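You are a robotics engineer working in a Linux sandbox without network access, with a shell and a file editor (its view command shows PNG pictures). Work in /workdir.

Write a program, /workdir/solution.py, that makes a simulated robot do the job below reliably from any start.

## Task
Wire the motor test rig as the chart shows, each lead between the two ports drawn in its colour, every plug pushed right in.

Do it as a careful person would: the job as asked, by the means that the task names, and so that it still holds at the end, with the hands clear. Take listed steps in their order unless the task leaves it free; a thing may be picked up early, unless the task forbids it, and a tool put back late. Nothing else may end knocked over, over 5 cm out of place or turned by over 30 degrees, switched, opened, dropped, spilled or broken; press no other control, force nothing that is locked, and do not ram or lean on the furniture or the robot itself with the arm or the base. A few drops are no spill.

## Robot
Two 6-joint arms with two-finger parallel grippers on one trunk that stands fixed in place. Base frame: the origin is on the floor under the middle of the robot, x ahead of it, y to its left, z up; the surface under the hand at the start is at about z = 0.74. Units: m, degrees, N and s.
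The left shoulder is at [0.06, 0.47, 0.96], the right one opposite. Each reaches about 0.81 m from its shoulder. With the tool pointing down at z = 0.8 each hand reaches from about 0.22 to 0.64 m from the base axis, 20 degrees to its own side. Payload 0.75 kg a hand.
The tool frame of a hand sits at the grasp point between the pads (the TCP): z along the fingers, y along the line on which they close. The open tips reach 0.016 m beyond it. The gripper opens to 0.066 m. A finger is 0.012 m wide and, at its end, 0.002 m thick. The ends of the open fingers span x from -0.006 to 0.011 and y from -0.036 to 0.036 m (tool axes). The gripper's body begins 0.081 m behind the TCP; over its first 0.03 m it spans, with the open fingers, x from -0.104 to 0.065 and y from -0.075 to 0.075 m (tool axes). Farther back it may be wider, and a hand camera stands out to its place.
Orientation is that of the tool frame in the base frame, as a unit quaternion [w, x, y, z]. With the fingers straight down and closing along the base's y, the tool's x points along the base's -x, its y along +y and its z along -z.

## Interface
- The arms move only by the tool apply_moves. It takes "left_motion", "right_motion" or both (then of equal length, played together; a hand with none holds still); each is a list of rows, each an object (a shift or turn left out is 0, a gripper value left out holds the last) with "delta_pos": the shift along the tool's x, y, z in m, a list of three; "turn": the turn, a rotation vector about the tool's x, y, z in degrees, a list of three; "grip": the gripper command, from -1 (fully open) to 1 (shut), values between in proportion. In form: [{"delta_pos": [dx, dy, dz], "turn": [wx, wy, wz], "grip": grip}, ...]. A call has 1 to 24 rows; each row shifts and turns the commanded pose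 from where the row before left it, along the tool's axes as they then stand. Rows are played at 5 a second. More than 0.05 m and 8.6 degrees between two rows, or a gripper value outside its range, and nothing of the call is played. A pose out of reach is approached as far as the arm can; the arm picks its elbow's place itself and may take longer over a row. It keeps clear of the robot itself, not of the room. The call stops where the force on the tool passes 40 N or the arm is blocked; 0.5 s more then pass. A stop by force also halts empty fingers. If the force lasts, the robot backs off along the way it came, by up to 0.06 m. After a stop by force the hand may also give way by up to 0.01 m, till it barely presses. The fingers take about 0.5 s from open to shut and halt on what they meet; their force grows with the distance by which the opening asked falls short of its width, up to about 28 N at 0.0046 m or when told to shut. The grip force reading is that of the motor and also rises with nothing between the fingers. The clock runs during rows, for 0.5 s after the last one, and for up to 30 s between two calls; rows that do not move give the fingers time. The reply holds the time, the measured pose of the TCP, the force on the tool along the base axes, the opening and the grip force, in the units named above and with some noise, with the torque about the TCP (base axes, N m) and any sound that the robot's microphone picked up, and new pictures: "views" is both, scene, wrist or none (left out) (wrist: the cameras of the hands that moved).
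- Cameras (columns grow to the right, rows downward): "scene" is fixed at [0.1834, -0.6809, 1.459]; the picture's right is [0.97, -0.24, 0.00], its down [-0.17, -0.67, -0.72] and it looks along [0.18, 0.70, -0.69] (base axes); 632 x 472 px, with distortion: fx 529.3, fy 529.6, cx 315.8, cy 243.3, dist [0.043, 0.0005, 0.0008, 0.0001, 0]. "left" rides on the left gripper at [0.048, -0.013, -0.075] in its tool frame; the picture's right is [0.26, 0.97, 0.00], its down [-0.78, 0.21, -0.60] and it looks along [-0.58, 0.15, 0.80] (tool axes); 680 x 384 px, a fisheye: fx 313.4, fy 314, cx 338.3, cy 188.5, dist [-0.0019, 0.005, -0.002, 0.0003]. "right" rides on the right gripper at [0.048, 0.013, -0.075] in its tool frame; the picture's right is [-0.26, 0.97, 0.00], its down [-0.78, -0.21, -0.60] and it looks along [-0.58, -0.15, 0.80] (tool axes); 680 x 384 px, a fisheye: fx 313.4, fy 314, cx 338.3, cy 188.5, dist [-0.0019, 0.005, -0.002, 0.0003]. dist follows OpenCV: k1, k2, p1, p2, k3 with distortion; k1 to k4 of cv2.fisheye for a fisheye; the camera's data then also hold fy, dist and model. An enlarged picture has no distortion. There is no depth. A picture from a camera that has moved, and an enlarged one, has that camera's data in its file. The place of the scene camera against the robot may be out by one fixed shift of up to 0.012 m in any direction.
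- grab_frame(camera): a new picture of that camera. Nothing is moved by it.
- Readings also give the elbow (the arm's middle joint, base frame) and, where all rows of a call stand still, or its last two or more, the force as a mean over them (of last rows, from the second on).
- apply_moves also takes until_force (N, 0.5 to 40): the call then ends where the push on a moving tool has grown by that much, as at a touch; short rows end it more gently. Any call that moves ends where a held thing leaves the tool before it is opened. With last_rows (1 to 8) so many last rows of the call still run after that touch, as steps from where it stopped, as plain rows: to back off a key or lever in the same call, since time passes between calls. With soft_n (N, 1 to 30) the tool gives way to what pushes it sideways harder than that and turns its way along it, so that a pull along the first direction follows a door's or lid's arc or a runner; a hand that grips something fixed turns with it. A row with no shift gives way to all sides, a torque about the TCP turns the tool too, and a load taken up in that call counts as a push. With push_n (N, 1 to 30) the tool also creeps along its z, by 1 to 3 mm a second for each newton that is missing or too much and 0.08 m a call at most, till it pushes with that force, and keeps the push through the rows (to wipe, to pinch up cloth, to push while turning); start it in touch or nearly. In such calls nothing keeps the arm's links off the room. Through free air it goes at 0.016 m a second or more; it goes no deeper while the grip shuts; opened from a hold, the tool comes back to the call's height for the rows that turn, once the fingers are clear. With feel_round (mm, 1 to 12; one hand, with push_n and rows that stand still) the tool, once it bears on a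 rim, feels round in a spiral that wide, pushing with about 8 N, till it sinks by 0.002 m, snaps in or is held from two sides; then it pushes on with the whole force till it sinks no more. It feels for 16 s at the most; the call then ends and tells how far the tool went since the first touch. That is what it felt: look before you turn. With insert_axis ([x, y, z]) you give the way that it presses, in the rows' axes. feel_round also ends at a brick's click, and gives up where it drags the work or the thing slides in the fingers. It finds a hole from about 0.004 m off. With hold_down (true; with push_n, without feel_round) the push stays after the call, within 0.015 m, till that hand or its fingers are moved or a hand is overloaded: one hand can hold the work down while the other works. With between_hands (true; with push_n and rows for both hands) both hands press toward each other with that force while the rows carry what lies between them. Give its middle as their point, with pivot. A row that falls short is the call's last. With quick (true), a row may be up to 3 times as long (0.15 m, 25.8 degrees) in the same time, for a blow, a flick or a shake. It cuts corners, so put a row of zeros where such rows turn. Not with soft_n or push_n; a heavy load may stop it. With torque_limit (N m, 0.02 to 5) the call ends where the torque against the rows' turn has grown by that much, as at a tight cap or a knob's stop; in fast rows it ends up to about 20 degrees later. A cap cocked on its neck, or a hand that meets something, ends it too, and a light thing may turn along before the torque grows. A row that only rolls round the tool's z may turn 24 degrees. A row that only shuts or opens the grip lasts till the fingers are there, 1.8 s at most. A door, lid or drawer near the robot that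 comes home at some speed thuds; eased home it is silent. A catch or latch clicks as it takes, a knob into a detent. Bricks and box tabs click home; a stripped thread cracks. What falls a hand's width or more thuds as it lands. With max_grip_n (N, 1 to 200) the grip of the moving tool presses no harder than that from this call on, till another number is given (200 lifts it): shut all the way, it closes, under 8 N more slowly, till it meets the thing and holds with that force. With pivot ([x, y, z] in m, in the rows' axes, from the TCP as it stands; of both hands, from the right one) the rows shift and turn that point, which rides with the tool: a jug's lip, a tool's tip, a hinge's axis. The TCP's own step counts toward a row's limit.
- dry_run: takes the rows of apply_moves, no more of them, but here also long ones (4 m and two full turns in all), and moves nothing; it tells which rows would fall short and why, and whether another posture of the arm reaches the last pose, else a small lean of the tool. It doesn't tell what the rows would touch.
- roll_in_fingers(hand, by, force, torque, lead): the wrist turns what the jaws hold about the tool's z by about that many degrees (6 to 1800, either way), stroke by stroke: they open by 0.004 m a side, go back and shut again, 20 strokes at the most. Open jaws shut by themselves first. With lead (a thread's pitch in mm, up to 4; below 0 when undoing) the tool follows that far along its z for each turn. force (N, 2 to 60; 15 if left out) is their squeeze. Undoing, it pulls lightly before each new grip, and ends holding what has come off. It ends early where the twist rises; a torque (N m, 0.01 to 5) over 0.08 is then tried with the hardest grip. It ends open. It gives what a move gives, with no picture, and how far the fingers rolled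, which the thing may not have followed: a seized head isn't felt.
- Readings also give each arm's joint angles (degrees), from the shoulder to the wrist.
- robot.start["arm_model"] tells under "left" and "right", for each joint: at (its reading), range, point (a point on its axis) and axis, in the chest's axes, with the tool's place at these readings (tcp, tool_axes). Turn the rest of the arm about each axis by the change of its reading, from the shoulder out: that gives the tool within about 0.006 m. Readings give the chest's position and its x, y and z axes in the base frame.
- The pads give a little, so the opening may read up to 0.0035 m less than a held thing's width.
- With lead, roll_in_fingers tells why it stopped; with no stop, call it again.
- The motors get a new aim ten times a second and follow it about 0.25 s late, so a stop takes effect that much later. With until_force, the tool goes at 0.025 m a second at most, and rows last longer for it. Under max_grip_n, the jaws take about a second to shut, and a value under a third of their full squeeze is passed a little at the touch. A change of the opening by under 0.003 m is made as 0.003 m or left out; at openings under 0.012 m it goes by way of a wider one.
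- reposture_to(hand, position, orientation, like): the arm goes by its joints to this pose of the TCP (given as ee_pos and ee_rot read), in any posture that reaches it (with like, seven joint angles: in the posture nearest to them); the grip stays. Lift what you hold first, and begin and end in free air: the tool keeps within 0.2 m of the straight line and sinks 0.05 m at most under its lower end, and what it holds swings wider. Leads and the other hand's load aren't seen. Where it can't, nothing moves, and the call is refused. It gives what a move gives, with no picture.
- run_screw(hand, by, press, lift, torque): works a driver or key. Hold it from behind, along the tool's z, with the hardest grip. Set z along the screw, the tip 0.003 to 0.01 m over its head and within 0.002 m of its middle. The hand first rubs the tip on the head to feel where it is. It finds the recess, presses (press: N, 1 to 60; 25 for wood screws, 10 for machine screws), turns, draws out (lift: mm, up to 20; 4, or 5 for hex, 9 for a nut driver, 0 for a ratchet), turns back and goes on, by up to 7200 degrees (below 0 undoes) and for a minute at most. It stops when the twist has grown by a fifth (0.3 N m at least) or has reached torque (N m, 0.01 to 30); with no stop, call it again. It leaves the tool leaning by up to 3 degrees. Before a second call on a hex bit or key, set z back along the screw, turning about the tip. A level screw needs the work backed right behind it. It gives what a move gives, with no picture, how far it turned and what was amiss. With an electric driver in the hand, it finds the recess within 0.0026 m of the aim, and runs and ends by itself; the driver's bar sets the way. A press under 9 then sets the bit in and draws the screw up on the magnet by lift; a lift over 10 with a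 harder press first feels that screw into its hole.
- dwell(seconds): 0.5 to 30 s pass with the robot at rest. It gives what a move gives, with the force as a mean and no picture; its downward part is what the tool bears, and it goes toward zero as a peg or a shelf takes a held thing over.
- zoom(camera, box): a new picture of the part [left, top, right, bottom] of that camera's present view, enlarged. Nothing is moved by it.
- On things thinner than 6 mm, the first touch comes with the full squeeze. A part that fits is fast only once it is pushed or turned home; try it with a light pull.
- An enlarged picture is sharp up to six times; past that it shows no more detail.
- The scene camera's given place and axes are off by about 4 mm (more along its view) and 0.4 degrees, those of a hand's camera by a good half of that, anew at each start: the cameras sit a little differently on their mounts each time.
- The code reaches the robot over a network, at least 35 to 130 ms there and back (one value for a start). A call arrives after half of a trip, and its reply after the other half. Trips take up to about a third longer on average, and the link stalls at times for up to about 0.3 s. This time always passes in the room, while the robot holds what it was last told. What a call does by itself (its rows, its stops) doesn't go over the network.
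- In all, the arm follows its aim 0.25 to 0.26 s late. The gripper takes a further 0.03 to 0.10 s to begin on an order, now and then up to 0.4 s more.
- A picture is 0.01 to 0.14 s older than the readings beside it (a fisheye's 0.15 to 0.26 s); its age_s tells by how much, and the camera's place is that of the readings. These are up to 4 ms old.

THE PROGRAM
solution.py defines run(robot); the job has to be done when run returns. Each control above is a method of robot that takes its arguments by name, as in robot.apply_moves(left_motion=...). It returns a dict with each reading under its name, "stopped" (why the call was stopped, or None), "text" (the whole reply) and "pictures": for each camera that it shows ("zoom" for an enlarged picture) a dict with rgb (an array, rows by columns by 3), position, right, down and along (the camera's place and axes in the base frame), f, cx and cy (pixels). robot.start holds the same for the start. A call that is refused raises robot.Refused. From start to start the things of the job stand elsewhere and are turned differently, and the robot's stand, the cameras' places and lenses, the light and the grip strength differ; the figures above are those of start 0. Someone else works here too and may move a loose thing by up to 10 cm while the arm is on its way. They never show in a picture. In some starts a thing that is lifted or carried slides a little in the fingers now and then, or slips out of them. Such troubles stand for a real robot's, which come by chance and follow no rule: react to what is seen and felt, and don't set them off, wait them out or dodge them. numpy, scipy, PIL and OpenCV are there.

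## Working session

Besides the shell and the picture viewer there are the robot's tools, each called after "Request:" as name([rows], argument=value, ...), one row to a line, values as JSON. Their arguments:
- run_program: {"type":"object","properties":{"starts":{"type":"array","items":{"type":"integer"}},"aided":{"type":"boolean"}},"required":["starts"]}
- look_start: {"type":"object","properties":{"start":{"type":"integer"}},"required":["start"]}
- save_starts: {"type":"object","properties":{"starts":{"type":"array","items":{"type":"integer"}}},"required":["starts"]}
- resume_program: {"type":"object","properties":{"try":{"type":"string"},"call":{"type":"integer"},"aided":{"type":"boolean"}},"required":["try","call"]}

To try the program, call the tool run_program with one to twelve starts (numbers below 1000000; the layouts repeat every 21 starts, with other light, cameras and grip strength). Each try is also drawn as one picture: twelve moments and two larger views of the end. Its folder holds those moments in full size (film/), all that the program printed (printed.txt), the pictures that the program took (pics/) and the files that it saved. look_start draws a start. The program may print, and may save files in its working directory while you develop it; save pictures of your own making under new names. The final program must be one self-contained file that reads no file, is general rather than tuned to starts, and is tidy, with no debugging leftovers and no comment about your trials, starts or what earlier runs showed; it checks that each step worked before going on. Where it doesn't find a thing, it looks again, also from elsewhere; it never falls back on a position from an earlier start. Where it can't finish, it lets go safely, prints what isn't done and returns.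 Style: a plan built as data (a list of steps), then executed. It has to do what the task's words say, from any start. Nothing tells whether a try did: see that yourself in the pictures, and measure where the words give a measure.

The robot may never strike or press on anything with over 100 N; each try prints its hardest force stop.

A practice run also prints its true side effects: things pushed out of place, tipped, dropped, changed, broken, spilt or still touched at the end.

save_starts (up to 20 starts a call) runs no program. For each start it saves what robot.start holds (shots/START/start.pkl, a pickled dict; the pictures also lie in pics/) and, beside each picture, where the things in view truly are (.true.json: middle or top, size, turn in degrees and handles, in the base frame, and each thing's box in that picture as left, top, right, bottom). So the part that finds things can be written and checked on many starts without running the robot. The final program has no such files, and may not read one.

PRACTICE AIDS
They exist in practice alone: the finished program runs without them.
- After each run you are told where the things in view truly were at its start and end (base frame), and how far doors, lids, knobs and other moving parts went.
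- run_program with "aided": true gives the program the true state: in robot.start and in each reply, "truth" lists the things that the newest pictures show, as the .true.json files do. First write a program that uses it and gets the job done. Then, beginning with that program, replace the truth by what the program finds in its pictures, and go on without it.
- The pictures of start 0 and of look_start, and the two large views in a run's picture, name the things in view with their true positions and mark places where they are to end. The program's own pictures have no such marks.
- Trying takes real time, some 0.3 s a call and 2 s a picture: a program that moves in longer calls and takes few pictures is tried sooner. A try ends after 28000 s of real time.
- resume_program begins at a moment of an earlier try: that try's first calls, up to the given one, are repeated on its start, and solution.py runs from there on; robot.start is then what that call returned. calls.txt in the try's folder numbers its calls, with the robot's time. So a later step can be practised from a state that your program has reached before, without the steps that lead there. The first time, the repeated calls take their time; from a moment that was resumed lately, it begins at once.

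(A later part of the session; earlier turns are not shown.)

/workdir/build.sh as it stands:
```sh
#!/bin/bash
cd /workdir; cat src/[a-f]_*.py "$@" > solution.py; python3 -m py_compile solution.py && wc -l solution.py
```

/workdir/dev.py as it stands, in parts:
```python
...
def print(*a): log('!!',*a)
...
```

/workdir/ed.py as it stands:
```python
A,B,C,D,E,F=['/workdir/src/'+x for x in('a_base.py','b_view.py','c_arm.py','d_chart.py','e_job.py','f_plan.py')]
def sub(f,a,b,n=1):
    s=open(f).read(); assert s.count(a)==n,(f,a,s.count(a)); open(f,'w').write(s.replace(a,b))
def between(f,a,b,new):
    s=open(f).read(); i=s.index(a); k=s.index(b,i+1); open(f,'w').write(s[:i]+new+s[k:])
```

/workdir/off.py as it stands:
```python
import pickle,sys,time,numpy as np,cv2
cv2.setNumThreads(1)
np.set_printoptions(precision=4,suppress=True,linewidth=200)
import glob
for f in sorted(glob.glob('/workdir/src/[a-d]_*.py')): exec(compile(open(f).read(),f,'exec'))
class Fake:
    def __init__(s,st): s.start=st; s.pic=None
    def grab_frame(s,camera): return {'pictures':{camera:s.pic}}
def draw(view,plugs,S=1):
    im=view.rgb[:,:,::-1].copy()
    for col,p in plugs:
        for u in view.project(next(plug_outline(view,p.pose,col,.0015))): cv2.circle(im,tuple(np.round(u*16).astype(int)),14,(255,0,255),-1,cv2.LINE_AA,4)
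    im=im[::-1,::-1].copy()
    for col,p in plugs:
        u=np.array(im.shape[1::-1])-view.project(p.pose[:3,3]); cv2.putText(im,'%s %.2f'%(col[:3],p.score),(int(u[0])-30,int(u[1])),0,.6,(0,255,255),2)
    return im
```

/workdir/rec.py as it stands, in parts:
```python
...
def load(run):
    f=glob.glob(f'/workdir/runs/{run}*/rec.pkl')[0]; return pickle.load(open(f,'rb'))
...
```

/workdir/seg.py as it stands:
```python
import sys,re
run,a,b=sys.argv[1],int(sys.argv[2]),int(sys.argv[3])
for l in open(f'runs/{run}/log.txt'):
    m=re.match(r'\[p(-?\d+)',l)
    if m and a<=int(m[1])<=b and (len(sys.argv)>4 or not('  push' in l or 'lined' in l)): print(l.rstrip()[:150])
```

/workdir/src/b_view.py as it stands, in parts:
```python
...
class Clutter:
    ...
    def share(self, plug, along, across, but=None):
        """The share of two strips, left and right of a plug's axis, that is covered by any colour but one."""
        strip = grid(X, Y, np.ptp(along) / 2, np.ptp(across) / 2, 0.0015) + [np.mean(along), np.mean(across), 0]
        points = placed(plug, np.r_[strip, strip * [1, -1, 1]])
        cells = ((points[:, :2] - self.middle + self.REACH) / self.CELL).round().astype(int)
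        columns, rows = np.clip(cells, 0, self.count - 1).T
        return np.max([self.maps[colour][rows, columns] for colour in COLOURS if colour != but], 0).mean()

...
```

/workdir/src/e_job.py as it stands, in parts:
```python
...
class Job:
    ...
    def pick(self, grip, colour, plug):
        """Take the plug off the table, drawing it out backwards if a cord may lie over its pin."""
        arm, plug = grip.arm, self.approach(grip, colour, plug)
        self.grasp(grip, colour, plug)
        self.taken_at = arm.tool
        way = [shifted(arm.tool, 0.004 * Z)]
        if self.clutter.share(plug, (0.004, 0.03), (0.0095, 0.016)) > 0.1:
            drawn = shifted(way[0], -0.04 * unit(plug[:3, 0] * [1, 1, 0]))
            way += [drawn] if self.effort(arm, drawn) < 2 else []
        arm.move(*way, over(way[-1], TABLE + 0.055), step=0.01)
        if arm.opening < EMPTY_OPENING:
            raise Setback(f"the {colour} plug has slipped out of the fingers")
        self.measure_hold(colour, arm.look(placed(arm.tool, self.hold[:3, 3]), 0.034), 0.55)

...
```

View /workdir/v/a.png

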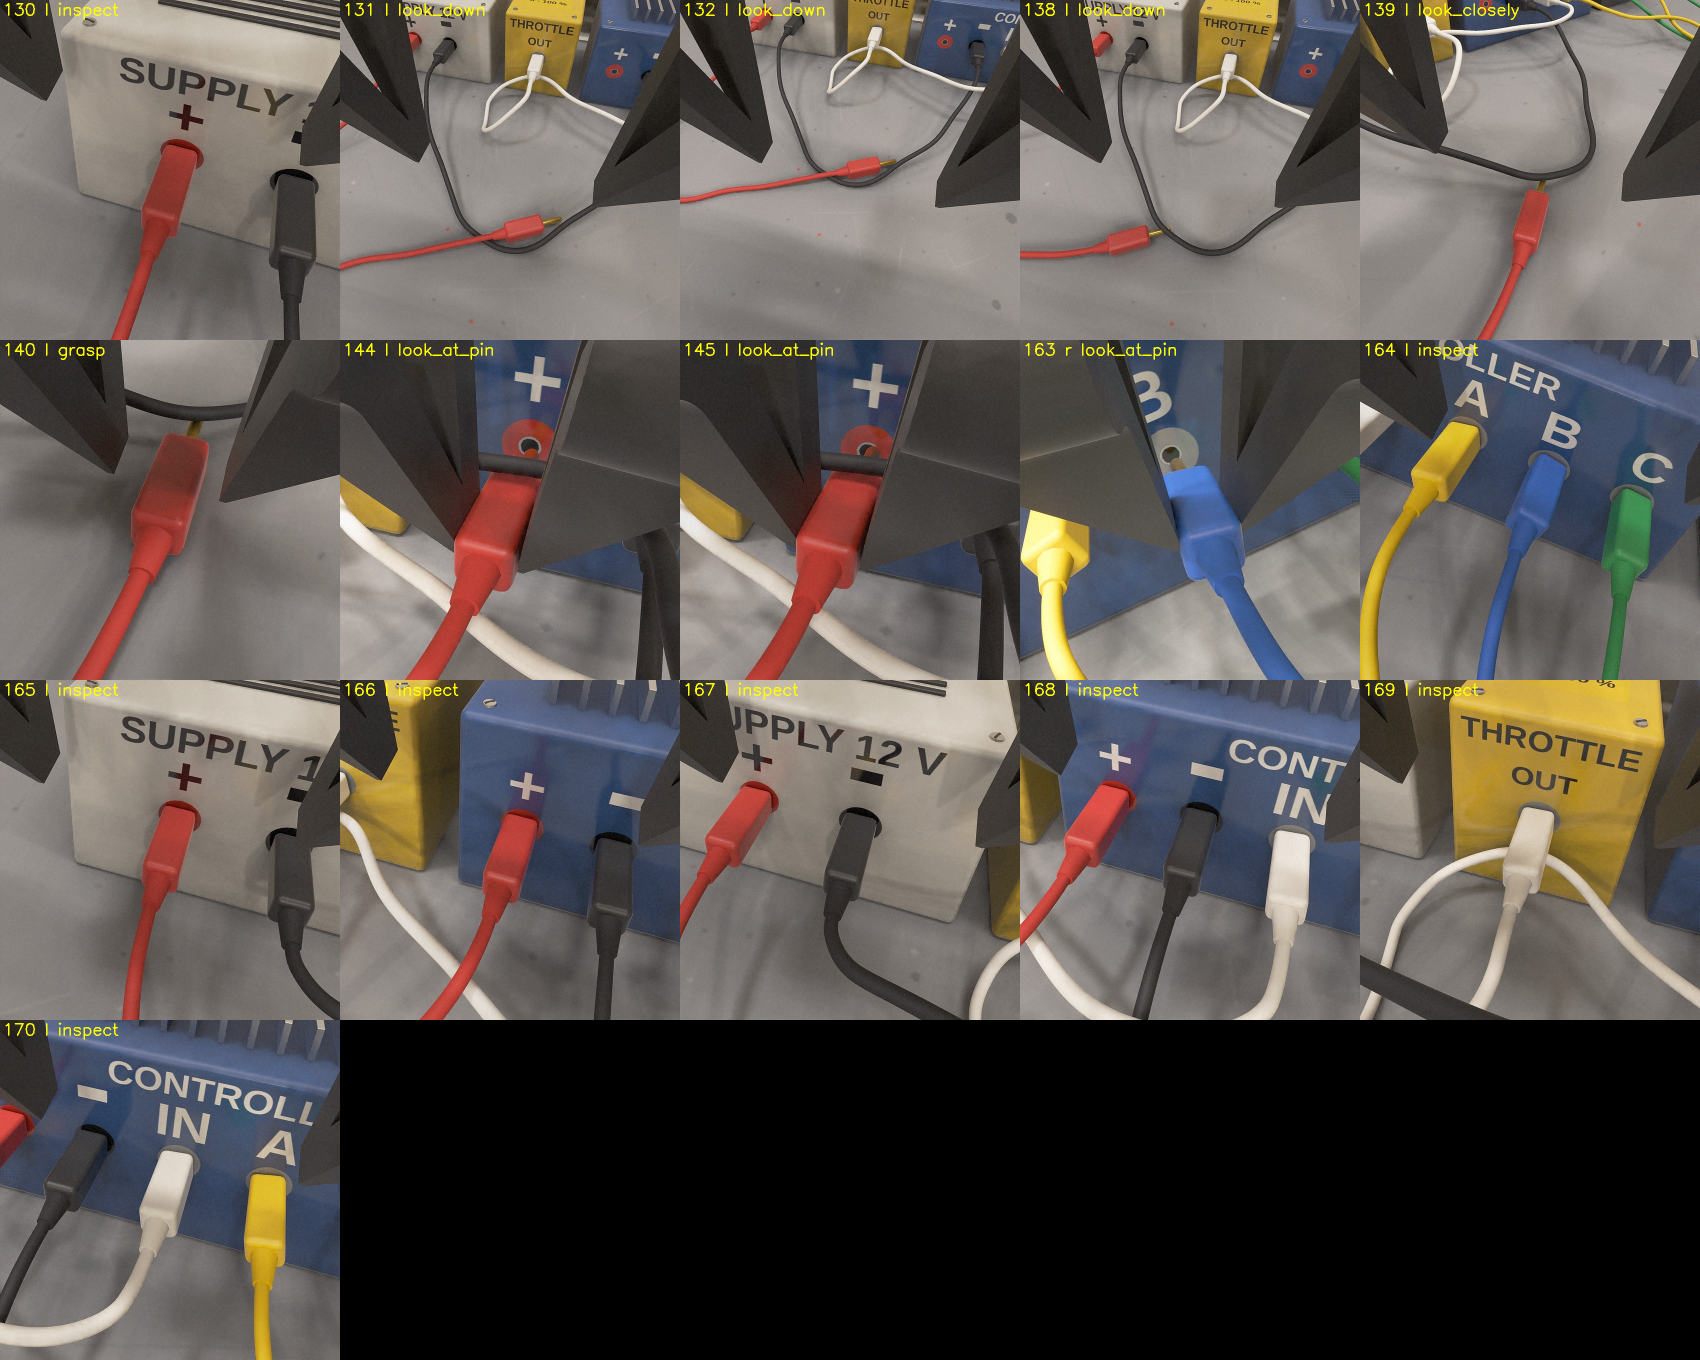

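```bash
cd /workdir && python3 - <<'EOF'
from ed import *
sub(E,'self.clutter.share(plug, (0.004, 0.03), (0.0095, 0.016)) > 0.1:','self.clutter.share(plug, (0.004, 0.042), (0.0095, 0.016)) > 0.07:')
EOF
./build.sh dev.py; cp -r src src_020
```

```text
1870 solution.py
```

Request:
run_program(starts=[45,49,52,53,54,55,56,57,58,59,60,61])

```text
start 45: the program ran to its end; ended at 910 s after 512 calls; force stops 0; side effects: none; picture: runs/020_start45/film.png
truly, at the start (base frame, m): red test lead middle [0.294, 0.349, 0.743]; red plug middle [0.394, 0.427, 0.746], turned -66.0 degrees; red plug middle [0.414, 0.366, 0.746], turned -65.0 degrees; black test lead middle [0.343, 0.173, 0.743]; black plug middle [0.456, 0.219, 0.746], turned -80.0 degrees; black plug middle [0.466, 0.165, 0.746], turned -80.0 degrees; white test lead middle [0.361, -0.087, 0.743]; white plug middle [0.467, -0.026, 0.746], turned -73.0 degrees; white plug middle [0.483, -0.077, 0.746], turned -73.0 degrees; yellow test lead middle [0.361, 0.315, 0.744]; yellow plug middle [0.463, 0.323, 0.746], turned -111.0 degrees; yellow plug middle [0.49, 0.264, 0.746], turned -105.0 degrees; blue test lead middle [0.273, -0.261, 0.743]; blue plug middle [0.359, -0.173, 0.746], turned -57.0 degrees; blue plug middle [0.388, -0.218, 0.746], turned -57.0 degrees; green test lead middle [0.327, 0.083, 0.743]
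truly, at the end (base frame, m): red test lead middle [0.425, 0.262, 0.776]; red plug middle [0.527, 0.155, 0.785], turned -90.0 degrees; red plug middle [0.526, 0.365, 0.785], turned -95.0 degrees; black test lead middle [0.438, 0.225, 0.78]; black plug middle [0.527, 0.122, 0.785], turned -91.0 degrees; black plug middle [0.526, 0.325, 0.785], turned -90.0 degrees; white test lead middle [0.415, 0.156, 0.77]; white plug middle [0.526, 0.089, 0.785], turned 112.0 degrees; white plug middle [0.525, 0.23, 0.785], turned 172.0 degrees; yellow test lead middle [0.426, -0.028, 0.778]; yellow plug middle [0.527, -0.092, 0.785], turned -90.0 degrees; yellow plug middle [0.527, 0.056, 0.785], turned -90.0 degrees; blue test lead middle [0.421, -0.064, 0.775]; green test lead middle [0.412, -0.065, 0.763]; green plug middle [0.527, -0.01, 0.785], turned -90.0 degrees; green plug middle [0.527, -0.125, 0.785], turned -90.0 degrees
seated [0, 1, 2, 3, 4, 5, 6, 7, 8, 9, 10, 11]

start 49: the program ran to its end; ended at 1351 s after 757 calls; force stops 2, the hardest at 56 N; side effects: none; picture: runs/020_start49/film.png
truly, at the start (base frame, m): red test lead middle [0.312, 0.332, 0.744]; red plug middle [0.416, 0.397, 0.746], turned -71.0 degrees; red plug middle [0.433, 0.346, 0.746], turned -71.0 degrees; black test lead middle [0.351, 0.084, 0.743]; black plug middle [0.447, 0.159, 0.746], turned -65.0 degrees; black plug middle [0.47, 0.11, 0.746], turned -65.0 degrees; white test lead middle [0.368, -0.08, 0.743]; white plug middle [0.486, -0.048, 0.746], turned -88.0 degrees; white plug middle [0.488, -0.102, 0.746], turned -88.0 degrees; yellow test lead middle [0.363, 0.285, 0.743]; yellow plug middle [0.486, 0.277, 0.746], turned -106.0 degrees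; yellow plug middle [0.471, 0.226, 0.746], turned -106.0 degrees; blue test lead middle [0.313, -0.25, 0.743]; blue plug middle [0.393, -0.157, 0.746], turned -53.0 degrees; blue plug middle [0.425, -0.2, 0.746], turned -53.0 degrees; green test lead middle [0.314, 0.015, 0.744]
truly, at the end (base frame, m): red test lead middle [0.42, 0.261, 0.765]; red plug middle [0.526, 0.365, 0.785], turned -90.0 degrees; red plug middle [0.527, 0.155, 0.785], turned -90.0 degrees; black test lead middle [0.419, 0.224, 0.763]; black plug middle [0.526, 0.325, 0.785], turned -90.0 degrees; black plug middle [0.527, 0.122, 0.785], turned -91.0 degrees; white test lead middle [0.434, 0.117, 0.769]; white plug middle [0.525, 0.089, 0.785], turned 90.0 degrees; white plug middle [0.525, 0.23, 0.785], turned 90.0 degrees; yellow test lead middle [0.431, 0.023, 0.767]; yellow plug middle [0.527, 0.056, 0.785], turned -90.0 degrees; yellow plug middle [0.526, -0.092, 0.785], turned -90.0 degrees; blue test lead middle [0.431, -0.066, 0.783]; blue plug middle [0.527, -0.158, 0.785], turned -90.0 degrees; blue plug middle [0.526, 0.023, 0.785], turned -89.0 degrees; green test lead middle [0.427, -0.084, 0.771]
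seated [0, 1, 2, 3, 4, 5, 6, 7, 8, 9, 10, 11]

start 52: the program ran to its end; ended at 898 s after 506 calls; force stops 0; side effects: none; picture: runs/020_start52/film.png
truly, at the start (base frame, m): red test lead middle [0.384, 0.489, 0.743]; red plug middle [0.498, 0.444, 0.746], turned -124.0 degrees; red plug middle [0.468, 0.4, 0.746], turned -124.0 degrees; black test lead middle [0.333, 0.093, 0.746]; black plug middle [0.413, 0.172, 0.746], turned -67.0 degrees; black plug middle [0.458, 0.137, 0.746], turned -62.0 degrees; white test lead middle [0.333, -0.03, 0.743]; white plug middle [0.45, -0.065, 0.746], turned -119.0 degrees; white plug middle [0.424, -0.112, 0.746], turned -119.0 degrees; yellow test lead middle [0.31, 0.345, 0.743]; yellow plug middle [0.43, 0.322, 0.746], turned -114.0 degrees; yellow plug middle [0.409, 0.273, 0.746], turned -114.0 degrees; blue test lead middle [0.338, -0.143, 0.743]; blue plug middle [0.459, -0.161, 0.746], turned -111.0 degrees; blue plug middle [0.439, -0.212, 0.746], turned -111.0 degrees; green test lead middle [0.358, 0.074, 0.743]
truly, at the end (base frame, m): red test lead middle [0.42, 0.26, 0.766]; red plug middle [0.526, 0.365, 0.785], turned -90.0 degrees; red plug middle [0.527, 0.155, 0.785], turned -90.0 degrees; black test lead middle [0.42, 0.223, 0.763]; black plug middle [0.526, 0.325, 0.785], turned -90.0 degrees; black plug middle [0.527, 0.122, 0.785], turned -90.0 degrees; white test lead middle [0.413, 0.159, 0.764]; white plug middle [0.526, 0.23, 0.785], turned -90.0 degrees; yellow test lead middle [0.413, -0.015, 0.764]; yellow plug middle [0.527, 0.056, 0.785], turned -90.0 degrees; yellow plug middle [0.527, -0.092, 0.785], turned -90.0 degrees; blue test lead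 middle [0.421, -0.076, 0.776]; green test lead middle [0.411, -0.067, 0.763]; green plug middle [0.527, -0.01, 0.785], turned -90.0 degrees; green plug middle [0.527, -0.125, 0.785], turned -90.0 degrees
seated [0, 1, 2, 3, 4, 5, 6, 7, 8, 9, 10, 11]

start 53: the program ran to its end; ended at 851 s after 499 calls; force stops 0; side effects: none; picture: runs/020_start53/film.png
truly, at the start (base frame, m): red test lead middle [0.271, 0.429, 0.743]; red plug middle [0.388, 0.47, 0.746], turned -83.0 degrees; red plug middle [0.392, 0.416, 0.746], turned -78.0 degrees; black test lead middle [0.362, 0.147, 0.743]; black plug middle [0.47, 0.206, 0.746], turned -74.0 degrees; black plug middle [0.485, 0.154, 0.746], turned -74.0 degrees; white test lead middle [0.362, -0.063, 0.743]; white plug middle [0.465, 0.002, 0.746], turned -71.0 degrees; white plug middle [0.483, -0.049, 0.746], turned -71.0 degrees; yellow test lead middle [0.355, 0.376, 0.744]; yellow plug middle [0.475, 0.386, 0.746], turned -98.0 degrees; yellow plug middle [0.472, 0.337, 0.746], turned -97.0 degrees; blue test lead middle [0.329, -0.207, 0.743]; blue plug middle [0.406, -0.111, 0.746], turned -51.0 degrees; blue plug middle [0.439, -0.153, 0.746], turned -51.0 degrees; green test lead middle [0.349, 0.049, 0.743]
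truly, at the end (base frame, m): red test lead middle [0.42, 0.314, 0.769]; red plug middle [0.527, 0.415, 0.785], turned -90.0 degrees; red plug middle [0.527, 0.205, 0.785], turned -111.0 degrees; black test lead middle [0.42, 0.276, 0.763]; black plug middle [0.527, 0.375, 0.785], turned -90.0 degrees; black plug middle [0.527, 0.172, 0.785], turned -90.0 degrees; white test lead middle [0.413, 0.209, 0.763]; white plug middle [0.526, 0.28, 0.785], turned -90.0 degrees; white plug middle [0.526, 0.139, 0.785], turned -90.0 degrees; yellow test lead middle [0.419, 0.024, 0.772]; yellow plug middle [0.527, -0.042, 0.785], turned 89.0 degrees; yellow plug middle [0.527, 0.106, 0.785], turned -90.0 degrees; blue test lead middle [0.421, -0.014, 0.776]; blue plug middle [0.527, -0.108, 0.785], turned -90.0 degrees; blue plug middle [0.527, 0.073, 0.785], turned -93.0 degrees; green test lead middle [0.412, -0.016, 0.762]
seated [0, 1, 2, 3, 4, 5, 6, 7, 8, 9, 10, 11]

start 54: the program ran to its end; ended at 1043 s after 607 calls; force stops 0; side effects: none; picture: runs/020_start54/film.png
truly, at the start (base frame, m): red test lead middle [0.269, 0.25, 0.744]; red plug middle [0.347, 0.346, 0.746], turned -51.0 degrees; red plug middle [0.378, 0.304, 0.746], turned -54.0 degrees; black test lead middle [0.259, 0.139, 0.743]; black plug middle [0.382, 0.126, 0.746], turned -109.0 degrees; black plug middle [0.364, 0.075, 0.746], turned -109.0 degrees; white test lead middle [0.272, -0.137, 0.743]; white plug middle [0.383, -0.085, 0.746], turned -78.0 degrees; white plug middle [0.394, -0.138, 0.746], turned -78.0 degrees; yellow test lead middle [0.318, 0.212, 0.744]; yellow plug middle [0.441, 0.221, 0.746], turned -98.0 degrees; yellow plug middle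 [0.431, 0.168, 0.746], turned -98.0 degrees; blue test lead middle [0.378, -0.284, 0.743]; blue plug middle [0.499, -0.263, 0.746], turned -93.0 degrees; blue plug middle [0.497, -0.317, 0.746], turned -93.0 degrees; green test lead middle [0.311, 0.051, 0.743]
truly, at the end (base frame, m): red test lead middle [0.383, 0.202, 0.77]; red plug middle [0.477, 0.315, 0.785], turned 90.0 degrees; red plug middle [0.477, 0.105, 0.785], turned -90.0 degrees; black test lead middle [0.369, 0.169, 0.767]; black plug middle [0.477, 0.275, 0.785], turned -90.0 degrees; black plug middle [0.477, 0.072, 0.785], turned -91.0 degrees; white test lead middle [0.371, 0.101, 0.771]; white plug middle [0.476, 0.039, 0.785], turned 96.0 degrees; white plug middle [0.476, 0.18, 0.785], turned -90.0 degrees; yellow test lead middle [0.378, -0.064, 0.768]; yellow plug middle [0.477, 0.006, 0.785], turned -90.0 degrees; yellow plug middle [0.476, -0.142, 0.785], turned 90.0 degrees; blue test lead middle [0.365, -0.118, 0.768]; blue plug middle [0.476, -0.027, 0.785], turned -90.0 degrees; blue plug middle [0.476, -0.208, 0.785], turned -90.0 degrees; green test lead middle [0.361, -0.122, 0.764]
seated [0, 1, 2, 3, 4, 5, 6, 7, 8, 9, 10, 11]

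start 55: the program ran to its end; ended at 1858 s after 1101 calls; force stops 0; side effects: none; picture: runs/020_start55/film.png
truly, at the start (base frame, m): red test lead middle [0.3, 0.47, 0.743]; red plug middle [0.423, 0.48, 0.746], turned -98.0 degrees; red plug middle [0.415, 0.426, 0.746], turned -98.0 degrees; black test lead middle [0.264, 0.18, 0.744]; black plug middle [0.385, 0.161, 0.746], turned -111.0 degrees; black plug middle [0.365, 0.11, 0.746], turned -113.0 degrees; white test lead middle [0.31, 0.003, 0.743]; white plug middle [0.427, -0.033, 0.746], turned -120.0 degrees; white plug middle [0.4, -0.08, 0.746], turned -120.0 degrees; yellow test lead middle [0.281, 0.252, 0.744]; yellow plug middle [0.4, 0.29, 0.746], turned -85.0 degrees; yellow plug middle [0.401, 0.236, 0.746], turned -85.0 degrees; blue test lead middle [0.283, -0.153, 0.743]; blue plug middle [0.406, -0.149, 0.746], turned -101.0 degrees; blue plug middle [0.396, -0.202, 0.746], turned -101.0 degrees; green test lead middle [0.311, 0.062, 0.745]
truly, at the end (base frame, m): red test lead middle [0.367, 0.258, 0.765]; red plug middle [0.47, 0.364, 0.784], turned -89.0 degrees; red plug middle [0.477, 0.155, 0.785], turned -90.0 degrees; black test lead middle [0.397, 0.231, 0.77]; black plug middle [0.477, 0.325, 0.785], turned 90.0 degrees; black plug middle [0.477, 0.122, 0.785], turned 90.0 degrees; white test lead middle [0.364, 0.173, 0.763]; white plug middle [0.475, 0.23, 0.785], turned -90.0 degrees; white plug middle [0.476, 0.089, 0.785], turned -91.0 degrees; yellow test lead middle [0.363, -0.012, 0.769]; yellow plug middle [0.476, 0.056, 0.785], turned -90.0 degrees; yellow plug middle [0.477, -0.092, 0.785], turned -90.0 degrees; blue test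 lead middle [0.366, -0.067, 0.763]; blue plug middle [0.477, 0.023, 0.785], turned -89.0 degrees; blue plug middle [0.476, -0.158, 0.785], turned -90.0 degrees; green test lead middle [0.361, -0.07, 0.765]
CRASH
seated [1, 2, 3, 4, 5, 6, 7, 8, 9, 10, 11]

start 56: the program ran to its end; ended at 812 s after 473 calls; force stops 0; side effects: none; picture: runs/020_start56/film.png
truly, at the start (base frame, m): red test lead middle [0.301, 0.353, 0.743]; red plug middle [0.398, 0.428, 0.746], turned -65.0 degrees; red plug middle [0.421, 0.379, 0.746], turned -65.0 degrees; black test lead middle [0.307, 0.017, 0.745]; black plug middle [0.387, 0.112, 0.746], turned -53.0 degrees; black plug middle [0.417, 0.068, 0.746], turned -52.0 degrees; white test lead middle [0.264, -0.094, 0.743]; white plug middle [0.384, -0.118, 0.746], turned -114.0 degrees; white plug middle [0.362, -0.167, 0.746], turned -114.0 degrees; yellow test lead middle [0.296, 0.213, 0.743]; yellow plug middle [0.415, 0.247, 0.746], turned -87.0 degrees; yellow plug middle [0.417, 0.193, 0.746], turned -87.0 degrees; blue test lead middle [0.372, -0.315, 0.743]; blue plug middle [0.491, -0.283, 0.746], turned -88.0 degrees; blue plug middle [0.493, -0.337, 0.746], turned -88.0 degrees; green test lead middle [0.301, -0.005, 0.744]
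truly, at the end (base frame, m): red test lead middle [0.37, 0.21, 0.766]; red plug middle [0.477, 0.315, 0.785], turned -90.0 degrees; red plug middle [0.477, 0.105, 0.785], turned -90.0 degrees; black test lead middle [0.369, 0.174, 0.764]; black plug middle [0.477, 0.275, 0.785], turned -90.0 degrees; black plug middle [0.477, 0.072, 0.785], turned -90.0 degrees; white test lead middle [0.363, 0.108, 0.763]; white plug middle [0.476, 0.18, 0.785], turned -90.0 degrees; white plug middle [0.476, 0.039, 0.785], turned -90.0 degrees; yellow test lead middle [0.364, -0.07, 0.763]; yellow plug middle [0.477, 0.006, 0.785], turned -90.0 degrees; yellow plug middle [0.477, -0.142, 0.785], turned -90.0 degrees; blue test lead middle [0.365, -0.118, 0.768]; blue plug middle [0.477, -0.027, 0.785], turned -90.0 degrees; blue plug middle [0.476, -0.208, 0.785], turned -90.0 degrees; green test lead middle [0.361, -0.117, 0.763]
seated [0, 1, 2, 3, 4, 5, 6, 7, 8, 9, 10, 11]

start 57: the program ran to its end; ended at 748 s after 426 calls; force stops 0; side effects: none; picture: runs/020_start57/film.png
truly, at the start (base frame, m): red test lead middle [0.34, 0.374, 0.744]; red plug middle [0.431, 0.436, 0.746], turned -77.0 degrees; red plug middle [0.474, 0.392, 0.746], turned -72.0 degrees; black test lead middle [0.366, 0.136, 0.743]; black plug middle [0.476, 0.191, 0.746], turned -76.0 degrees; black plug middle [0.489, 0.138, 0.746], turned -76.0 degrees; white test lead middle [0.341, -0.038, 0.743]; white plug middle [0.455, -0.075, 0.746], turned -119.0 degrees; white plug middle [0.433, -0.119, 0.746], turned -121.0 degrees; yellow test lead middle [0.347, 0.339, 0.744]; yellow plug middle [0.474, 0.34, 0.746], turned -97.0 degrees; yellow plug middle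 [0.454, 0.291, 0.746], turned -103.0 degrees; blue test lead middle [0.376, -0.185, 0.743]; blue plug middle [0.49, -0.231, 0.746], turned -125.0 degrees; blue plug middle [0.459, -0.275, 0.746], turned -125.0 degrees; green test lead middle [0.339, 0.047, 0.743]
truly, at the end (base frame, m): red test lead middle [0.42, 0.263, 0.768]; red plug middle [0.526, 0.365, 0.785], turned -90.0 degrees; red plug middle [0.527, 0.155, 0.785], turned -152.0 degrees; black test lead middle [0.42, 0.222, 0.762]; black plug middle [0.527, 0.325, 0.785], turned -90.0 degrees; black plug middle [0.527, 0.122, 0.785], turned -90.0 degrees; white test lead middle [0.413, 0.158, 0.763]; white plug middle [0.525, 0.23, 0.785], turned -90.0 degrees; white plug middle [0.526, 0.089, 0.785], turned -90.0 degrees; yellow test lead middle [0.414, -0.018, 0.763]; yellow plug middle [0.527, 0.056, 0.785], turned -90.0 degrees; yellow plug middle [0.527, -0.092, 0.785], turned -90.0 degrees; blue test lead middle [0.415, -0.068, 0.767]; blue plug middle [0.527, 0.023, 0.785], turned -90.0 degrees; blue plug middle [0.527, -0.158, 0.785], turned -90.0 degrees; green test lead middle [0.411, -0.066, 0.764]
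seated [0, 1, 2, 3, 4, 5, 6, 7, 8, 9, 10, 11]

start 58: the program ran to its end; ended at 783 s after 464 calls; force stops 0; side effects: none; picture: runs/020_start58/film.png
truly, at the start (base frame, m): red test lead middle [0.371, 0.294, 0.743]; red plug middle [0.491, 0.32, 0.746], turned -90.0 degrees; red plug middle [0.49, 0.266, 0.746], turned -91.0 degrees; black test lead middle [0.357, 0.164, 0.744]; black plug middle [0.424, 0.062, 0.746], turned -155.0 degrees; black plug middle [0.394, 0.051, 0.746], turned -151.0 degrees; white test lead middle [0.336, -0.172, 0.743]; white plug middle [0.457, -0.164, 0.746], turned -99.0 degrees; white plug middle [0.449, -0.218, 0.746], turned -99.0 degrees; yellow test lead middle [0.35, 0.178, 0.745]; yellow plug middle [0.447, 0.255, 0.746], turned -65.0 degrees; yellow plug middle [0.481, 0.173, 0.748], turned -84.0 degrees; blue test lead middle [0.37, -0.34, 0.743]; blue plug middle [0.471, -0.27, 0.746], turned -68.0 degrees; blue plug middle [0.492, -0.32, 0.746], turned -68.0 degrees; green test lead middle [0.343, -0.013, 0.743]
truly, at the end (base frame, m): red test lead middle [0.42, 0.159, 0.765]; red plug middle [0.526, 0.265, 0.785], turned -90.0 degrees; red plug middle [0.527, 0.055, 0.785], turned -90.0 degrees; black test lead middle [0.42, 0.123, 0.762]; black plug middle [0.526, 0.225, 0.785], turned -90.0 degrees; black plug middle [0.527, 0.022, 0.785], turned -90.0 degrees; white test lead middle [0.413, 0.06, 0.763]; white plug middle [0.526, 0.13, 0.785], turned -90.0 degrees; white plug middle [0.526, -0.011, 0.785], turned -90.0 degrees; yellow test lead middle [0.413, -0.119, 0.767]; yellow plug middle [0.526, -0.192, 0.785], turned 90.0 degrees; yellow plug middle [0.527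, -0.044, 0.785], turned 90.0 degrees; blue test lead middle [0.415, -0.167, 0.768]; blue plug middle [0.527, -0.077, 0.785], turned -90.0 degrees; blue plug middle [0.526, -0.258, 0.785], turned -90.0 degrees; green test lead middle [0.411, -0.167, 0.763]
seated [0, 1, 2, 3, 4, 5, 6, 7, 8, 9, 10, 11]

start 59: the program ran to its end; ended at 802 s after 459 calls; force stops 0; side effects: none; picture: runs/020_start59/film.png
truly, at the start (base frame, m): red test lead middle [0.328, 0.321, 0.743]; red plug middle [0.437, 0.378, 0.746], turned -75.0 degrees; red plug middle [0.451, 0.326, 0.746], turned -75.0 degrees; black test lead middle [0.279, 0.027, 0.744]; black plug middle [0.399, 0.053, 0.746], turned -90.0 degrees; black plug middle [0.399, -0.001, 0.746], turned -91.0 degrees; white test lead middle [0.284, -0.13, 0.743]; white plug middle [0.403, -0.104, 0.746], turned -91.0 degrees; white plug middle [0.403, -0.158, 0.746], turned -91.0 degrees; yellow test lead middle [0.319, 0.191, 0.743]; yellow plug middle [0.409, 0.274, 0.746], turned -60.0 degrees; yellow plug middle [0.436, 0.227, 0.746], turned -60.0 degrees; blue test lead middle [0.337, -0.239, 0.743]; blue plug middle [0.46, -0.245, 0.746], turned -105.0 degrees; blue plug middle [0.445, -0.297, 0.746], turned -105.0 degrees; green test lead middle [0.359, 0.005, 0.743]
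truly, at the end (base frame, m): red test lead middle [0.421, 0.21, 0.763]; red plug middle [0.527, 0.315, 0.785], turned -90.0 degrees; red plug middle [0.527, 0.105, 0.785], turned -90.0 degrees; black test lead middle [0.419, 0.173, 0.765]; black plug middle [0.526, 0.275, 0.785], turned -90.0 degrees; black plug middle [0.527, 0.072, 0.785], turned -90.0 degrees; white test lead middle [0.462, 0.132, 0.769]; yellow test lead middle [0.413, -0.068, 0.764]; yellow plug middle [0.527, 0.006, 0.785], turned -90.0 degrees; yellow plug middle [0.526, -0.142, 0.785], turned -90.0 degrees; blue test lead middle [0.415, -0.117, 0.768]; blue plug middle [0.526, -0.208, 0.785], turned -90.0 degrees; green test lead middle [0.411, -0.118, 0.763]; green plug middle [0.527, -0.06, 0.785], turned -90.0 degrees; green plug middle [0.526, -0.175, 0.785], turned -90.0 degrees
seated [0, 1, 2, 3, 4, 5, 6, 7, 8, 9, 10, 11]

start 60: the program ran to its end; ended at 957 s after 550 calls; force stops 0; side effects: none; picture: runs/020_start60/film.png
truly, at the start (base frame, m): red test lead middle [0.349, 0.412, 0.743]; red plug middle [0.466, 0.374, 0.746], turned -121.0 degrees; red plug middle [0.438, 0.328, 0.746], turned -121.0 degrees; black test lead middle [0.354, 0.052, 0.743]; black plug middle [0.469, 0.096, 0.746], turned -82.0 degrees; black plug middle [0.476, 0.043, 0.746], turned -82.0 degrees; white test lead middle [0.282, -0.172, 0.744]; white plug middle [0.408, -0.145, 0.746], turned -89.0 degrees; white plug middle [0.392, -0.203, 0.746], turned -89.0 degrees; yellow test lead middle [0.354, 0.226, 0.743]; yellow plug middle [0.477, 0.233, 0.746], turned -99.0 degrees; yellow plug middle [0.468, 0.18, 0.746], turned -99.0 degrees; blue test lead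 middle [0.353, -0.186, 0.743]; blue plug middle [0.474, -0.163, 0.746], turned -92.0 degrees; blue plug middle [0.472, -0.217, 0.746], turned -91.0 degrees; green test lead middle [0.313, -0.023, 0.743]
truly, at the end (base frame, m): red test lead middle [0.42, 0.159, 0.766]; red plug middle [0.526, 0.265, 0.785], turned -90.0 degrees; red plug middle [0.527, 0.055, 0.785], turned -90.0 degrees; black test lead middle [0.42, 0.123, 0.762]; black plug middle [0.526, 0.225, 0.785], turned -90.0 degrees; black plug middle [0.527, 0.022, 0.785], turned -90.0 degrees; white test lead middle [0.413, 0.052, 0.765]; white plug middle [0.526, 0.13, 0.785], turned -84.0 degrees; white plug middle [0.526, -0.011, 0.785], turned -90.0 degrees; yellow test lead middle [0.414, -0.118, 0.765]; yellow plug middle [0.527, -0.192, 0.785], turned 90.0 degrees; yellow plug middle [0.527, -0.044, 0.785], turned 90.0 degrees; blue test lead middle [0.417, -0.167, 0.763]; blue plug middle [0.527, -0.077, 0.785], turned -90.0 degrees; blue plug middle [0.526, -0.258, 0.785], turned -90.0 degrees; green test lead middle [0.411, -0.168, 0.764]
seated [0, 1, 2, 3, 4, 5, 6, 7, 8, 9, 10, 11]

start 61: the program ran to its end; ended at 791 s after 470 calls; force stops 0; side effects: none; picture: runs/020_start61/film.png
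truly, at the start (base frame, m): red test lead middle [0.34, 0.352, 0.743]; red plug middle [0.439, 0.424, 0.746], turned -67.0 degrees; red plug middle [0.46, 0.375, 0.746], turned -67.0 degrees; black test lead middle [0.29, 0.097, 0.743]; black plug middle [0.409, 0.123, 0.746], turned -90.0 degrees; black plug middle [0.409, 0.069, 0.746], turned -90.0 degrees; white test lead middle [0.296, -0.102, 0.744]; white plug middle [0.406, -0.062, 0.746], turned -90.0 degrees; white plug middle [0.423, -0.128, 0.746], turned -90.0 degrees; yellow test lead middle [0.357, 0.246, 0.743]; yellow plug middle [0.478, 0.27, 0.746], turned -91.0 degrees; yellow plug middle [0.476, 0.216, 0.746], turned -91.0 degrees; blue test lead middle [0.251, -0.288, 0.742]; blue plug middle [0.335, -0.198, 0.746], turned -56.0 degrees; blue plug middle [0.365, -0.243, 0.746], turned -56.0 degrees; green test lead middle [0.37, -0.059, 0.743]
truly, at the end (base frame, m): red test lead middle [0.42, 0.21, 0.765]; red plug middle [0.526, 0.315, 0.785], turned -90.0 degrees; red plug middle [0.527, 0.105, 0.785], turned -90.0 degrees; black test lead middle [0.423, 0.174, 0.761]; black plug middle [0.526, 0.275, 0.785], turned -90.0 degrees; black plug middle [0.527, 0.072, 0.785], turned -90.0 degrees; white test lead middle [0.413, 0.105, 0.763]; white plug middle [0.526, 0.18, 0.785], turned -89.0 degrees; white plug middle [0.525, 0.039, 0.785], turned -90.0 degrees; yellow test lead middle [0.434, -0.079, 0.767]; yellow plug middle [0.526, -0.142, 0.785], turned -90.0 degrees; yellow plug middle [0.527, 0.006, 0.785], turned -90.0 degrees; blue test lead middle [0.423, -0.122, 0.778]; blue plug middle [0.526, -0.208, 0.785], turned -86.0 degrees; blue plug middle [0.527, -0.027, 0.785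], turned -90.0 degrees; green test lead middle [0.411, -0.12, 0.763]
seated [0, 1, 2, 3, 4, 5, 6, 7, 8, 9, 10, 11]
```

```bash
cd /workdir && python3 summ.py 020 700
```

```text
020_start45 end 909.4 s, 155 pics, 511 calls seated 12
   whi: P@21 *13 s1 *13 | gre: *13 *16 | yel: *13 mv M@76x2 *16 | bla: *13x2 | red: *16x2 | blu: *16 bad@137 *16 | gre: !! All leads are wired as the chart shows.@155
020_start49 end 1351.2 s, 226 pics, 756 calls seated 12
   bla: *19 *13 | whi: P@37 s5 bad@47 s1 *13 s1 EDGE0.71@59 bad@59x2 *16 | gre: *13x2 | yel: pop@94 EDGE0.61@95 thud@95 F40@95 thud@95 s4 bad@100 F56@122 s2 *16 s5 OVER@141 AFRESH@142 pop@145 *13 s1 *16 | red: *13 *16 | blu: *13 *19 | whi: iNone@199 iOUT-2.7@200 SILENT@201x2 pop@205 *13x2 | gre: !! All leads are wired as the chart shows.@226
020_start52 end 898.2 s, 154 pics, 505 calls seated 12
   bla: *22 *13 | whi: *16 *13 | gre: *13 *16 | yel: *13x2 | red: *19 *22 | blu: *16 M@117 gone@119 AFRESH@128 pop@131 *13 s1 *19 | gre: !! All leads are wired as the chart shows.@154
020_start53 end 850.9 s, 149 pics, 498 calls seated 12
   bla: *16 bad@34 *13 | whi: *13x2 | gre: thud@65 SLIP@65 *16 *13 | yel: *13 AFRESH@92 pop@95 *13x2 | red: *16x2 | blu: *16 s3 *16 | gre: !! All leads are wired as the chart shows.@149
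020_start54 end 1042.9 s, 181 pics, 606 calls seated 12
   bla: *16x2 | whi: P@37 *13 AFRESH@50 pop@53 *13 AFRESH@58 pop@61 *13 s2 *13 | gre: *13x2 | yel: *13 AFRESH@108 pop@111 *13 *22 | red: *16x2 | blu: SILENT@148 *16 nbtw@160 s1 *22 | gre: !! All leads are wired as the chart shows.@181
020_start55 end 1857.8 s, 251 pics, 1101 calls seated 11
   whi: s1 nsif@25x2 *16 mv s2 SLIP@54 iOUT-5.2@55 *13 | blu: *0 SILENT@66x2 pop@70 *25 *13 | gre: *16 *22 | yel: *16 s4 bad@117 SILENT@124 iOUT-3.7@125 *16 | bla: nsif@132 s2 SLIP@141 iOUT-6.4@142 *16 SLIP@160 iOUT-5.6@161 SLIP@162 iOUT-5.2@163 SLIP@167 iOUT-7.1@168 SLIP@169 iOUT-4.8@170 SLIP@174 iOUT-7.5@175 *13 | red: SLIP@185 iOUT-5.3@186 *13 SLIP@196 iOUT-5.3@197 SLIP@198 iOUT-4.4@199 SLIP@203 iOUT-7.@204 SLIP@205 iOUT-4.7@206 SLIP@212 iOUT-4.4@213 SLIP@214 iOUT-4.5@215 SLIP@219 iOUT-7.4@220 SLIP@221 iOUT-4.@222 SLIP@225 iOUT-6.1@226 SLIP@227 iOUT-4.4@228 SLIP@231 iOUT-7.@232 SLIP@233 iOUT-6.4@234 SLIP@238 iOUT-7.2@239 SLIP@240 iOUT-5.7@241 SLIP@244 iOUT-7.9@245 SLIP@246 iOUT-4.4@247 SLIP@251 |  File "solution.py", line 1866, in run |  try: _run(Counting(robot)) |  ~~~~^^^^^^^^^^^^^^^^^ |  File "solution.py", line 1782, in run |  execute(robot, step) |  ~~~~~~~^^^^^^^^^^^^^ |  File "solution.py", line 1765, in execute |  action(*arguments) |  ~~~~~~^^^^^^^^^^^^ |  File "solution.py", line 1801, in g |  r=f(self,*a,**k) |  File "solution.py", line 1737, in wire |  self.make_sure(colour, min(ports & self.doubtful)) |  ~~~~~~~~~~~~~~^^^^^^^^^^^^^^^^^^^^^^^^^^^^^^^^^^^^ |  File "solution.py", line 1626, in make_sure |  found = self.inspect(colour, port) |  File "solution.py", line 1801, in g |  r=f(self,*a,**k) |  File "solution.py", line 1613, in inspect |  self.travel(grip.arm, tool, CARRY_HEIGHT) |  ~~~~~~~~~~~^^^^^^^^^^^^^^^^^^^^^^^^^^^^^^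 |  File "solution.py", line 1117, in travel |  arm.move(*[b for a, b in zip(way, way[1:]) if np.abs(difference(b, a)).max() > 0.002]) |  ~~~~~~~~^^^^^^^^^^^^^^^^^^^^^^^^^^^^^^^^^^^^^^^^^^^^^^^^^^^^^^^^^^^^^^^^^^^^^^^^^^^^^^ |  File "solution.py", line 783, in move |  self.play(self.commands_for(path), opening=opening) |  ~~~~~~~~~^^^^^^^^^^^^^^^^^^^^^^^^^^^^^^^^^^^^^^^^^^ |  File "solution.py", line 1830, in play |  try: return _play(self,commands,*a,**k) |  ~~~~~^^^^^^^^^^^^^^^^^^^^^^ |  File "solution.py", line 820, in play |  reply = self.robot.apply_moves(**{self.name + "_motion": rows[first:first + 24]}) |  File "solution.py", line 1861, in f |  if CALLS[0]>1100: raise Cap() |  ^^^^^^^^^^^ |  <run_path>.Cap | x2
020_start56 end 812.2 s, 144 pics, 472 calls seated 12
   bla: *19 *13 | whi: P@38 *13 s4 bad@58 *13 | gre: *16x2 | yel: s2 *13 s1 *16 | red: *16x2 | blu: *19x2 | gre: !! All leads are wired as the chart shows.@144
020_start57 end 747.7 s, 131 pics, 425 calls seated 12
   bla: *13 *16 | whi: *16 mv *13 | gre: *13x2 | yel: *13 s2 *13 | red: *22 *13 | blu: *13 *16 | gre: !! All leads are wired as the chart shows.@131
020_start58 end 783.4 s, 144 pics, 463 calls seated 12
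   bla: *13 s2 *16 | whi: *13 *16 | gre: *19 *13 | yel: P@77 s4 *16 *13 | red: *13 *16 | blu: *13x2 | gre: !! All leads are wired as the chart shows.@144
020_start59 end 801.5 s, 140 pics, 458 calls seated 12
   whi: P@23 *13 s1 *13 | gre: *16x2 | yel: *13 *19 | red: *16 *13 | bla: s3 *25 *16 | blu: *16 *19 | gre: !! All leads are wired as the chart shows.@140
020_start60 end 956.6 s, 164 pics, 549 calls seated 12
   bla: *13 *16 | whi: *13x2 | blu: *16 *13 | gre: *16x2 | yel: P@86 *13 mvx3 gone@106 AFRESH@107 pop@110 bad@111 s1 EDGE0.84@116 bad@116 NOPLACE@116 s4 EDGE0.84@121 bad@121 oor@121 *13x2 | red: *16x2 | gre: !! All leads are wired as the chart shows.@164
020_start61 end 791.3 s, 143 pics, 469 calls seated 12
   bla: *22 *16 | whi: *16 *13 | gre: *16x2 | yel: *13 M@85 *22 | red: *16 *22 | blu: *13 *25 | gre: !! All leads are wired as the chart shows.@143
```

```bash
cd /workdir && python3 seg.py 020_start55 178 204 v | cut -c1-170; python3 - <<'EOF'
import pickle,numpy as np,glob
for f in sorted(glob.glob('runs/0[12][09]*/rec.pkl')):
    st,REC,M=pickle.load(open(f,'rb'))
    o={}
    for a in('left','right'):
        v=[(m['reply'][a+'_finger_force'],m['reply'][a+'_finger_gap']) for m in M if m['arm']==a and .008<m['reply'][a+'_finger_gap']<.0125]
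        o[a]=np.median(v,0).round(4).tolist() if v else None
    print(f.split('/')[1],o)
EOF
python3 rec.py 020_start55 5 0.5 181:186,193:199,202 n
```

```text
[p178 c677] found [428.3 471.4 744.4] -9; [419.6 418.  744.2] -9;
[p179 c679] pick left 15 0 0.6 [419.6 418.  744.2] -9
[p182 c688]  hold [ 0.9 -2.6 14.2] [ 0.1 13.2  1.1] 0.0111 0.80
[p182 c688] hoist left [325.  293.8 746. ] 65 -1.0 0
[p182 c691] plug_in 3
[p185 c698]  lined tip [-2.9 -0.6  0.7] rot [-0.2  0.2 -0.1] F [-7.  7.  2.]  [ 1.5 -2.7 13.2] [ 1.  13.9  0.6] 0.78 [3]
[p185 c699]   push 3 tip [ 5.6  0.1 -1.5] rot [1.3 0.6 0.2] F [-11.   7.  -1.]
[p185 c700]   push 13 tip [11.7  0.1 -1.5] rot [0.9 0.7 0.8] F [-6. -7. -5.]
[p185 c701]   push 16 tip [12.9 -0.  -1.3] rot [0.7 0.6 0.4] F [ -7. -10.  -6.]
[p185 c702]   push 16 tip [13.7  0.4 -0.8] rot [0.7 0.4 0.5] F [ -3. -11.  -7.]
[p185 c703]   push 19 tip [14.7  0.  -0.3] rot [0.7 0.2 0.5] F [ -5. -10.  -8.]
[p185 c704]   push 22 tip [16.4  0.6  1. ] rot [0.7 0.  0.7] F [ -6. -12.  -9.]
[p185 c705] !! red lead: the left arm was stopped: stopped in row 8 (left hand): the held thing left the tool; the commanded pose is now the measured 
[p186 c712]  inspect [-5.3  0.3 -0.7] 0.74 port 3 [3]
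[p187 c718]   push 13 tip [17.   3.2  0.3] rot [0.  0.1 0.7] F [-2. -6. -5.] snap
[p187 c719]   push 18 tip [17.6  3.3  1.4] rot [0.1 0.2 0.8] F [-8. -7. -6.]
[p187 c720]   push 0 tip [17.3  3.7  1.8] rot [0.1 0.2 0.5] F [ 2. -0. -7.]
[p188 c723]  inspect [-0.1  0.3 -0.2] 0.60 port 3 [3]
[p191 c729] found [333.7 334.3 744.1] 70;
[p191 c729] pick left 20 0 0.0 [333.7 334.3 744.1] 70
[p194 c738]  hold [-0.8 -2.4 15.8] [-0.4 20.6 -0.5] 0.0111 0.81
[p194 c738] plug_in 0
[p196 c743]  lined tip [-6.9 -0.5 -0.1] rot [0.1 0.1 0.1] F [-6.  1.  3.]  [-0.5 -2.5 15.3] [-1.4 21.  -0. ] 0.87 [0]
[p196 c744]   push 3 tip [ 5.6  0.1 -0.8] rot [-1.3  0.3 -0.1] F [-9.  0.  0.]
[p196 c745]   push 13 tip [12.3  0.1 -0.7] rot [-1.3  0.4  0.8] F [-6. -2. -6.]
[p196 c746]   push 16 tip [13.4  0.6 -0.1] rot [-1.3  0.3  0.5] F [-6. -4. -7.]
[p196 c747]   push 16 tip [14.1  0.3  0.8] rot [-1.7  0.   0.6] F [-6. -3. -7.]
[p196 c748]   push 19 tip [16.5  0.7  3.7] rot [-1.5 -0.4  0.5] F [-8. -3. -7.]
[p196 c749] !! red lead: the left arm was stopped: stopped in row 5 (left hand): the held thing left the tool; the commanded pose is now the measured 
[p197 c756]  inspect [-5.3 -0.2 -0.8] 0.72 port 0 [0]
[p198 c763]   push 13 tip [13.   3.   0.6] rot [-0.1  0.3  0.6] F [-3. -2. -7.]
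[p198 c764]   push 16 tip [13.9  3.3  1.8] rot [ 0.1 -0.   0.7] F [-4. -1. -9.]
[p198 c765]   push 16 tip [15.5  2.7  3.9] rot [-0.1 -0.4  0.5] F [-6. -1. -3.]
[p198 c766] !! red lead: the left arm was stopped: stopped in row 12 (left hand): the held thing left the tool; the commanded pose is now the measured
[p199 c773]  inspect [-4.4 -0.3 -0.9] 0.77 port 0 [0]
[p200 c779]   push 7 tip [11.   2.7 -2.2] rot [-0.3  0.4  0.7] F [6. 1. 3.]
[p200 c780]   push 0 tip [10.9  2.7 -2.1] rot [-0.4  0.3  0.8] F [ 4. -0. -3.]
[p200 c781] plug_in 0
[p203 c788]  lined tip [-2.2 -0.5  0.1] rot [-0.3 -0.4  0.1] F [-5.  1.  2.]  [ 0.7 -2.6 15. ] [-2.6 17.   0.2] 0.85 [0]
[p203 c789]   push 3 tip [ 4.8 -0.  -1.5] rot [-2.3  0.5  0.1] F [-9.  1.  0.]
[p203 c790]   push 13 tip [11.3  0.4 -0.7] rot [-2.7  0.6  0.4] F [  0.  -3. -10.]
[p203 c791]   push 16 tip [12.   0.4 -0.1] rot [-2.6  0.7  0.3] F [ -4.  -3. -10.]
[p203 c792]   push 16 tip [13.3  0.7  1.6] rot [-2.7  0.5  0.4] F [ -4.  -4. -11.]
[p203 c793] !! red lead: the left arm was stopped: stopped in row 4 (left hand): the held thing left the tool; the commanded pose is now the measured 
[p204 c799]  inspect [-7.  -0.7 -0.7] 0.78 port 0 [0]
010_start0 {'left': [28.0, 0.0109], 'right': [28.0, 0.0109]}
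010_start3 {'left': [33.0, 0.0108], 'right': [33.0, 0.0108]}
019_start42 {'left': [32.0, 0.0109], 'right': [32.05, 0.0109]}
019_start43 {'left': [30.1, 0.0108], 'right': [29.8, 0.0108]}
019_start44 {'left': [33.0, 0.0109], 'right': [33.0, 0.0109]}
019_start45 {'left': [33.0, 0.0109], 'right': [33.0, 0.0109]}
019_start46 {'left': [24.1, 0.0109], 'right': [24.0, 0.0109]}
019_start47 {'left': [26.0, 0.0108], 'right': [26.1, 0.0108]}
019_start48 {'left': [24.1, 0.0109], 'right': [23.9, 0.0109]}
019_start49 {'left': [24.0, 0.0109], 'right': [24.0, 0.0109]}
019_start50 {'left': [25.9, 0.0108], 'right': [26.0, 0.0108]}
019_start51 {'left': [29.0, 0.0108], 'right': [29.0, 0.0108]}
020_start45 {'left': [33.0, 0.0109], 'right': [33.1, 0.0109]}
020_start49 {'left': [24.0, 0.0109], 'right': [23.9, 0.0109]}
020_start52 {'left': [33.0, 0.0109], 'right': [33.0, 0.0109]}
020_start53 {'left': [32.0, 0.0108], 'right': [32.05, 0.0108]}
020_start54 {'left': [33.0, 0.0108], 'right': [33.1, 0.0108]}
020_start55 {'left': [26.0, 0.0109], 'right': [26.0, 0.0109]}
020_start56 {'left': [33.0, 0.0108], 'right': [33.05, 0.0108]}
020_start57 {'left': [27.0, 0.0108], 'right': [27.1, 0.0108]}
020_start58 {'left': [27.0, 0.0108], 'right': [27.0, 0.0108]}
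020_start59 {'left': [33.1, 0.0108], 'right': [33.0, 0.0108]}
020_start60 {'left': [25.0, 0.011], 'right': [25.0, 0.011]}
020_start61 {'left': [27.0, 0.0108], 'right': [27.0, 0.0108]}
```

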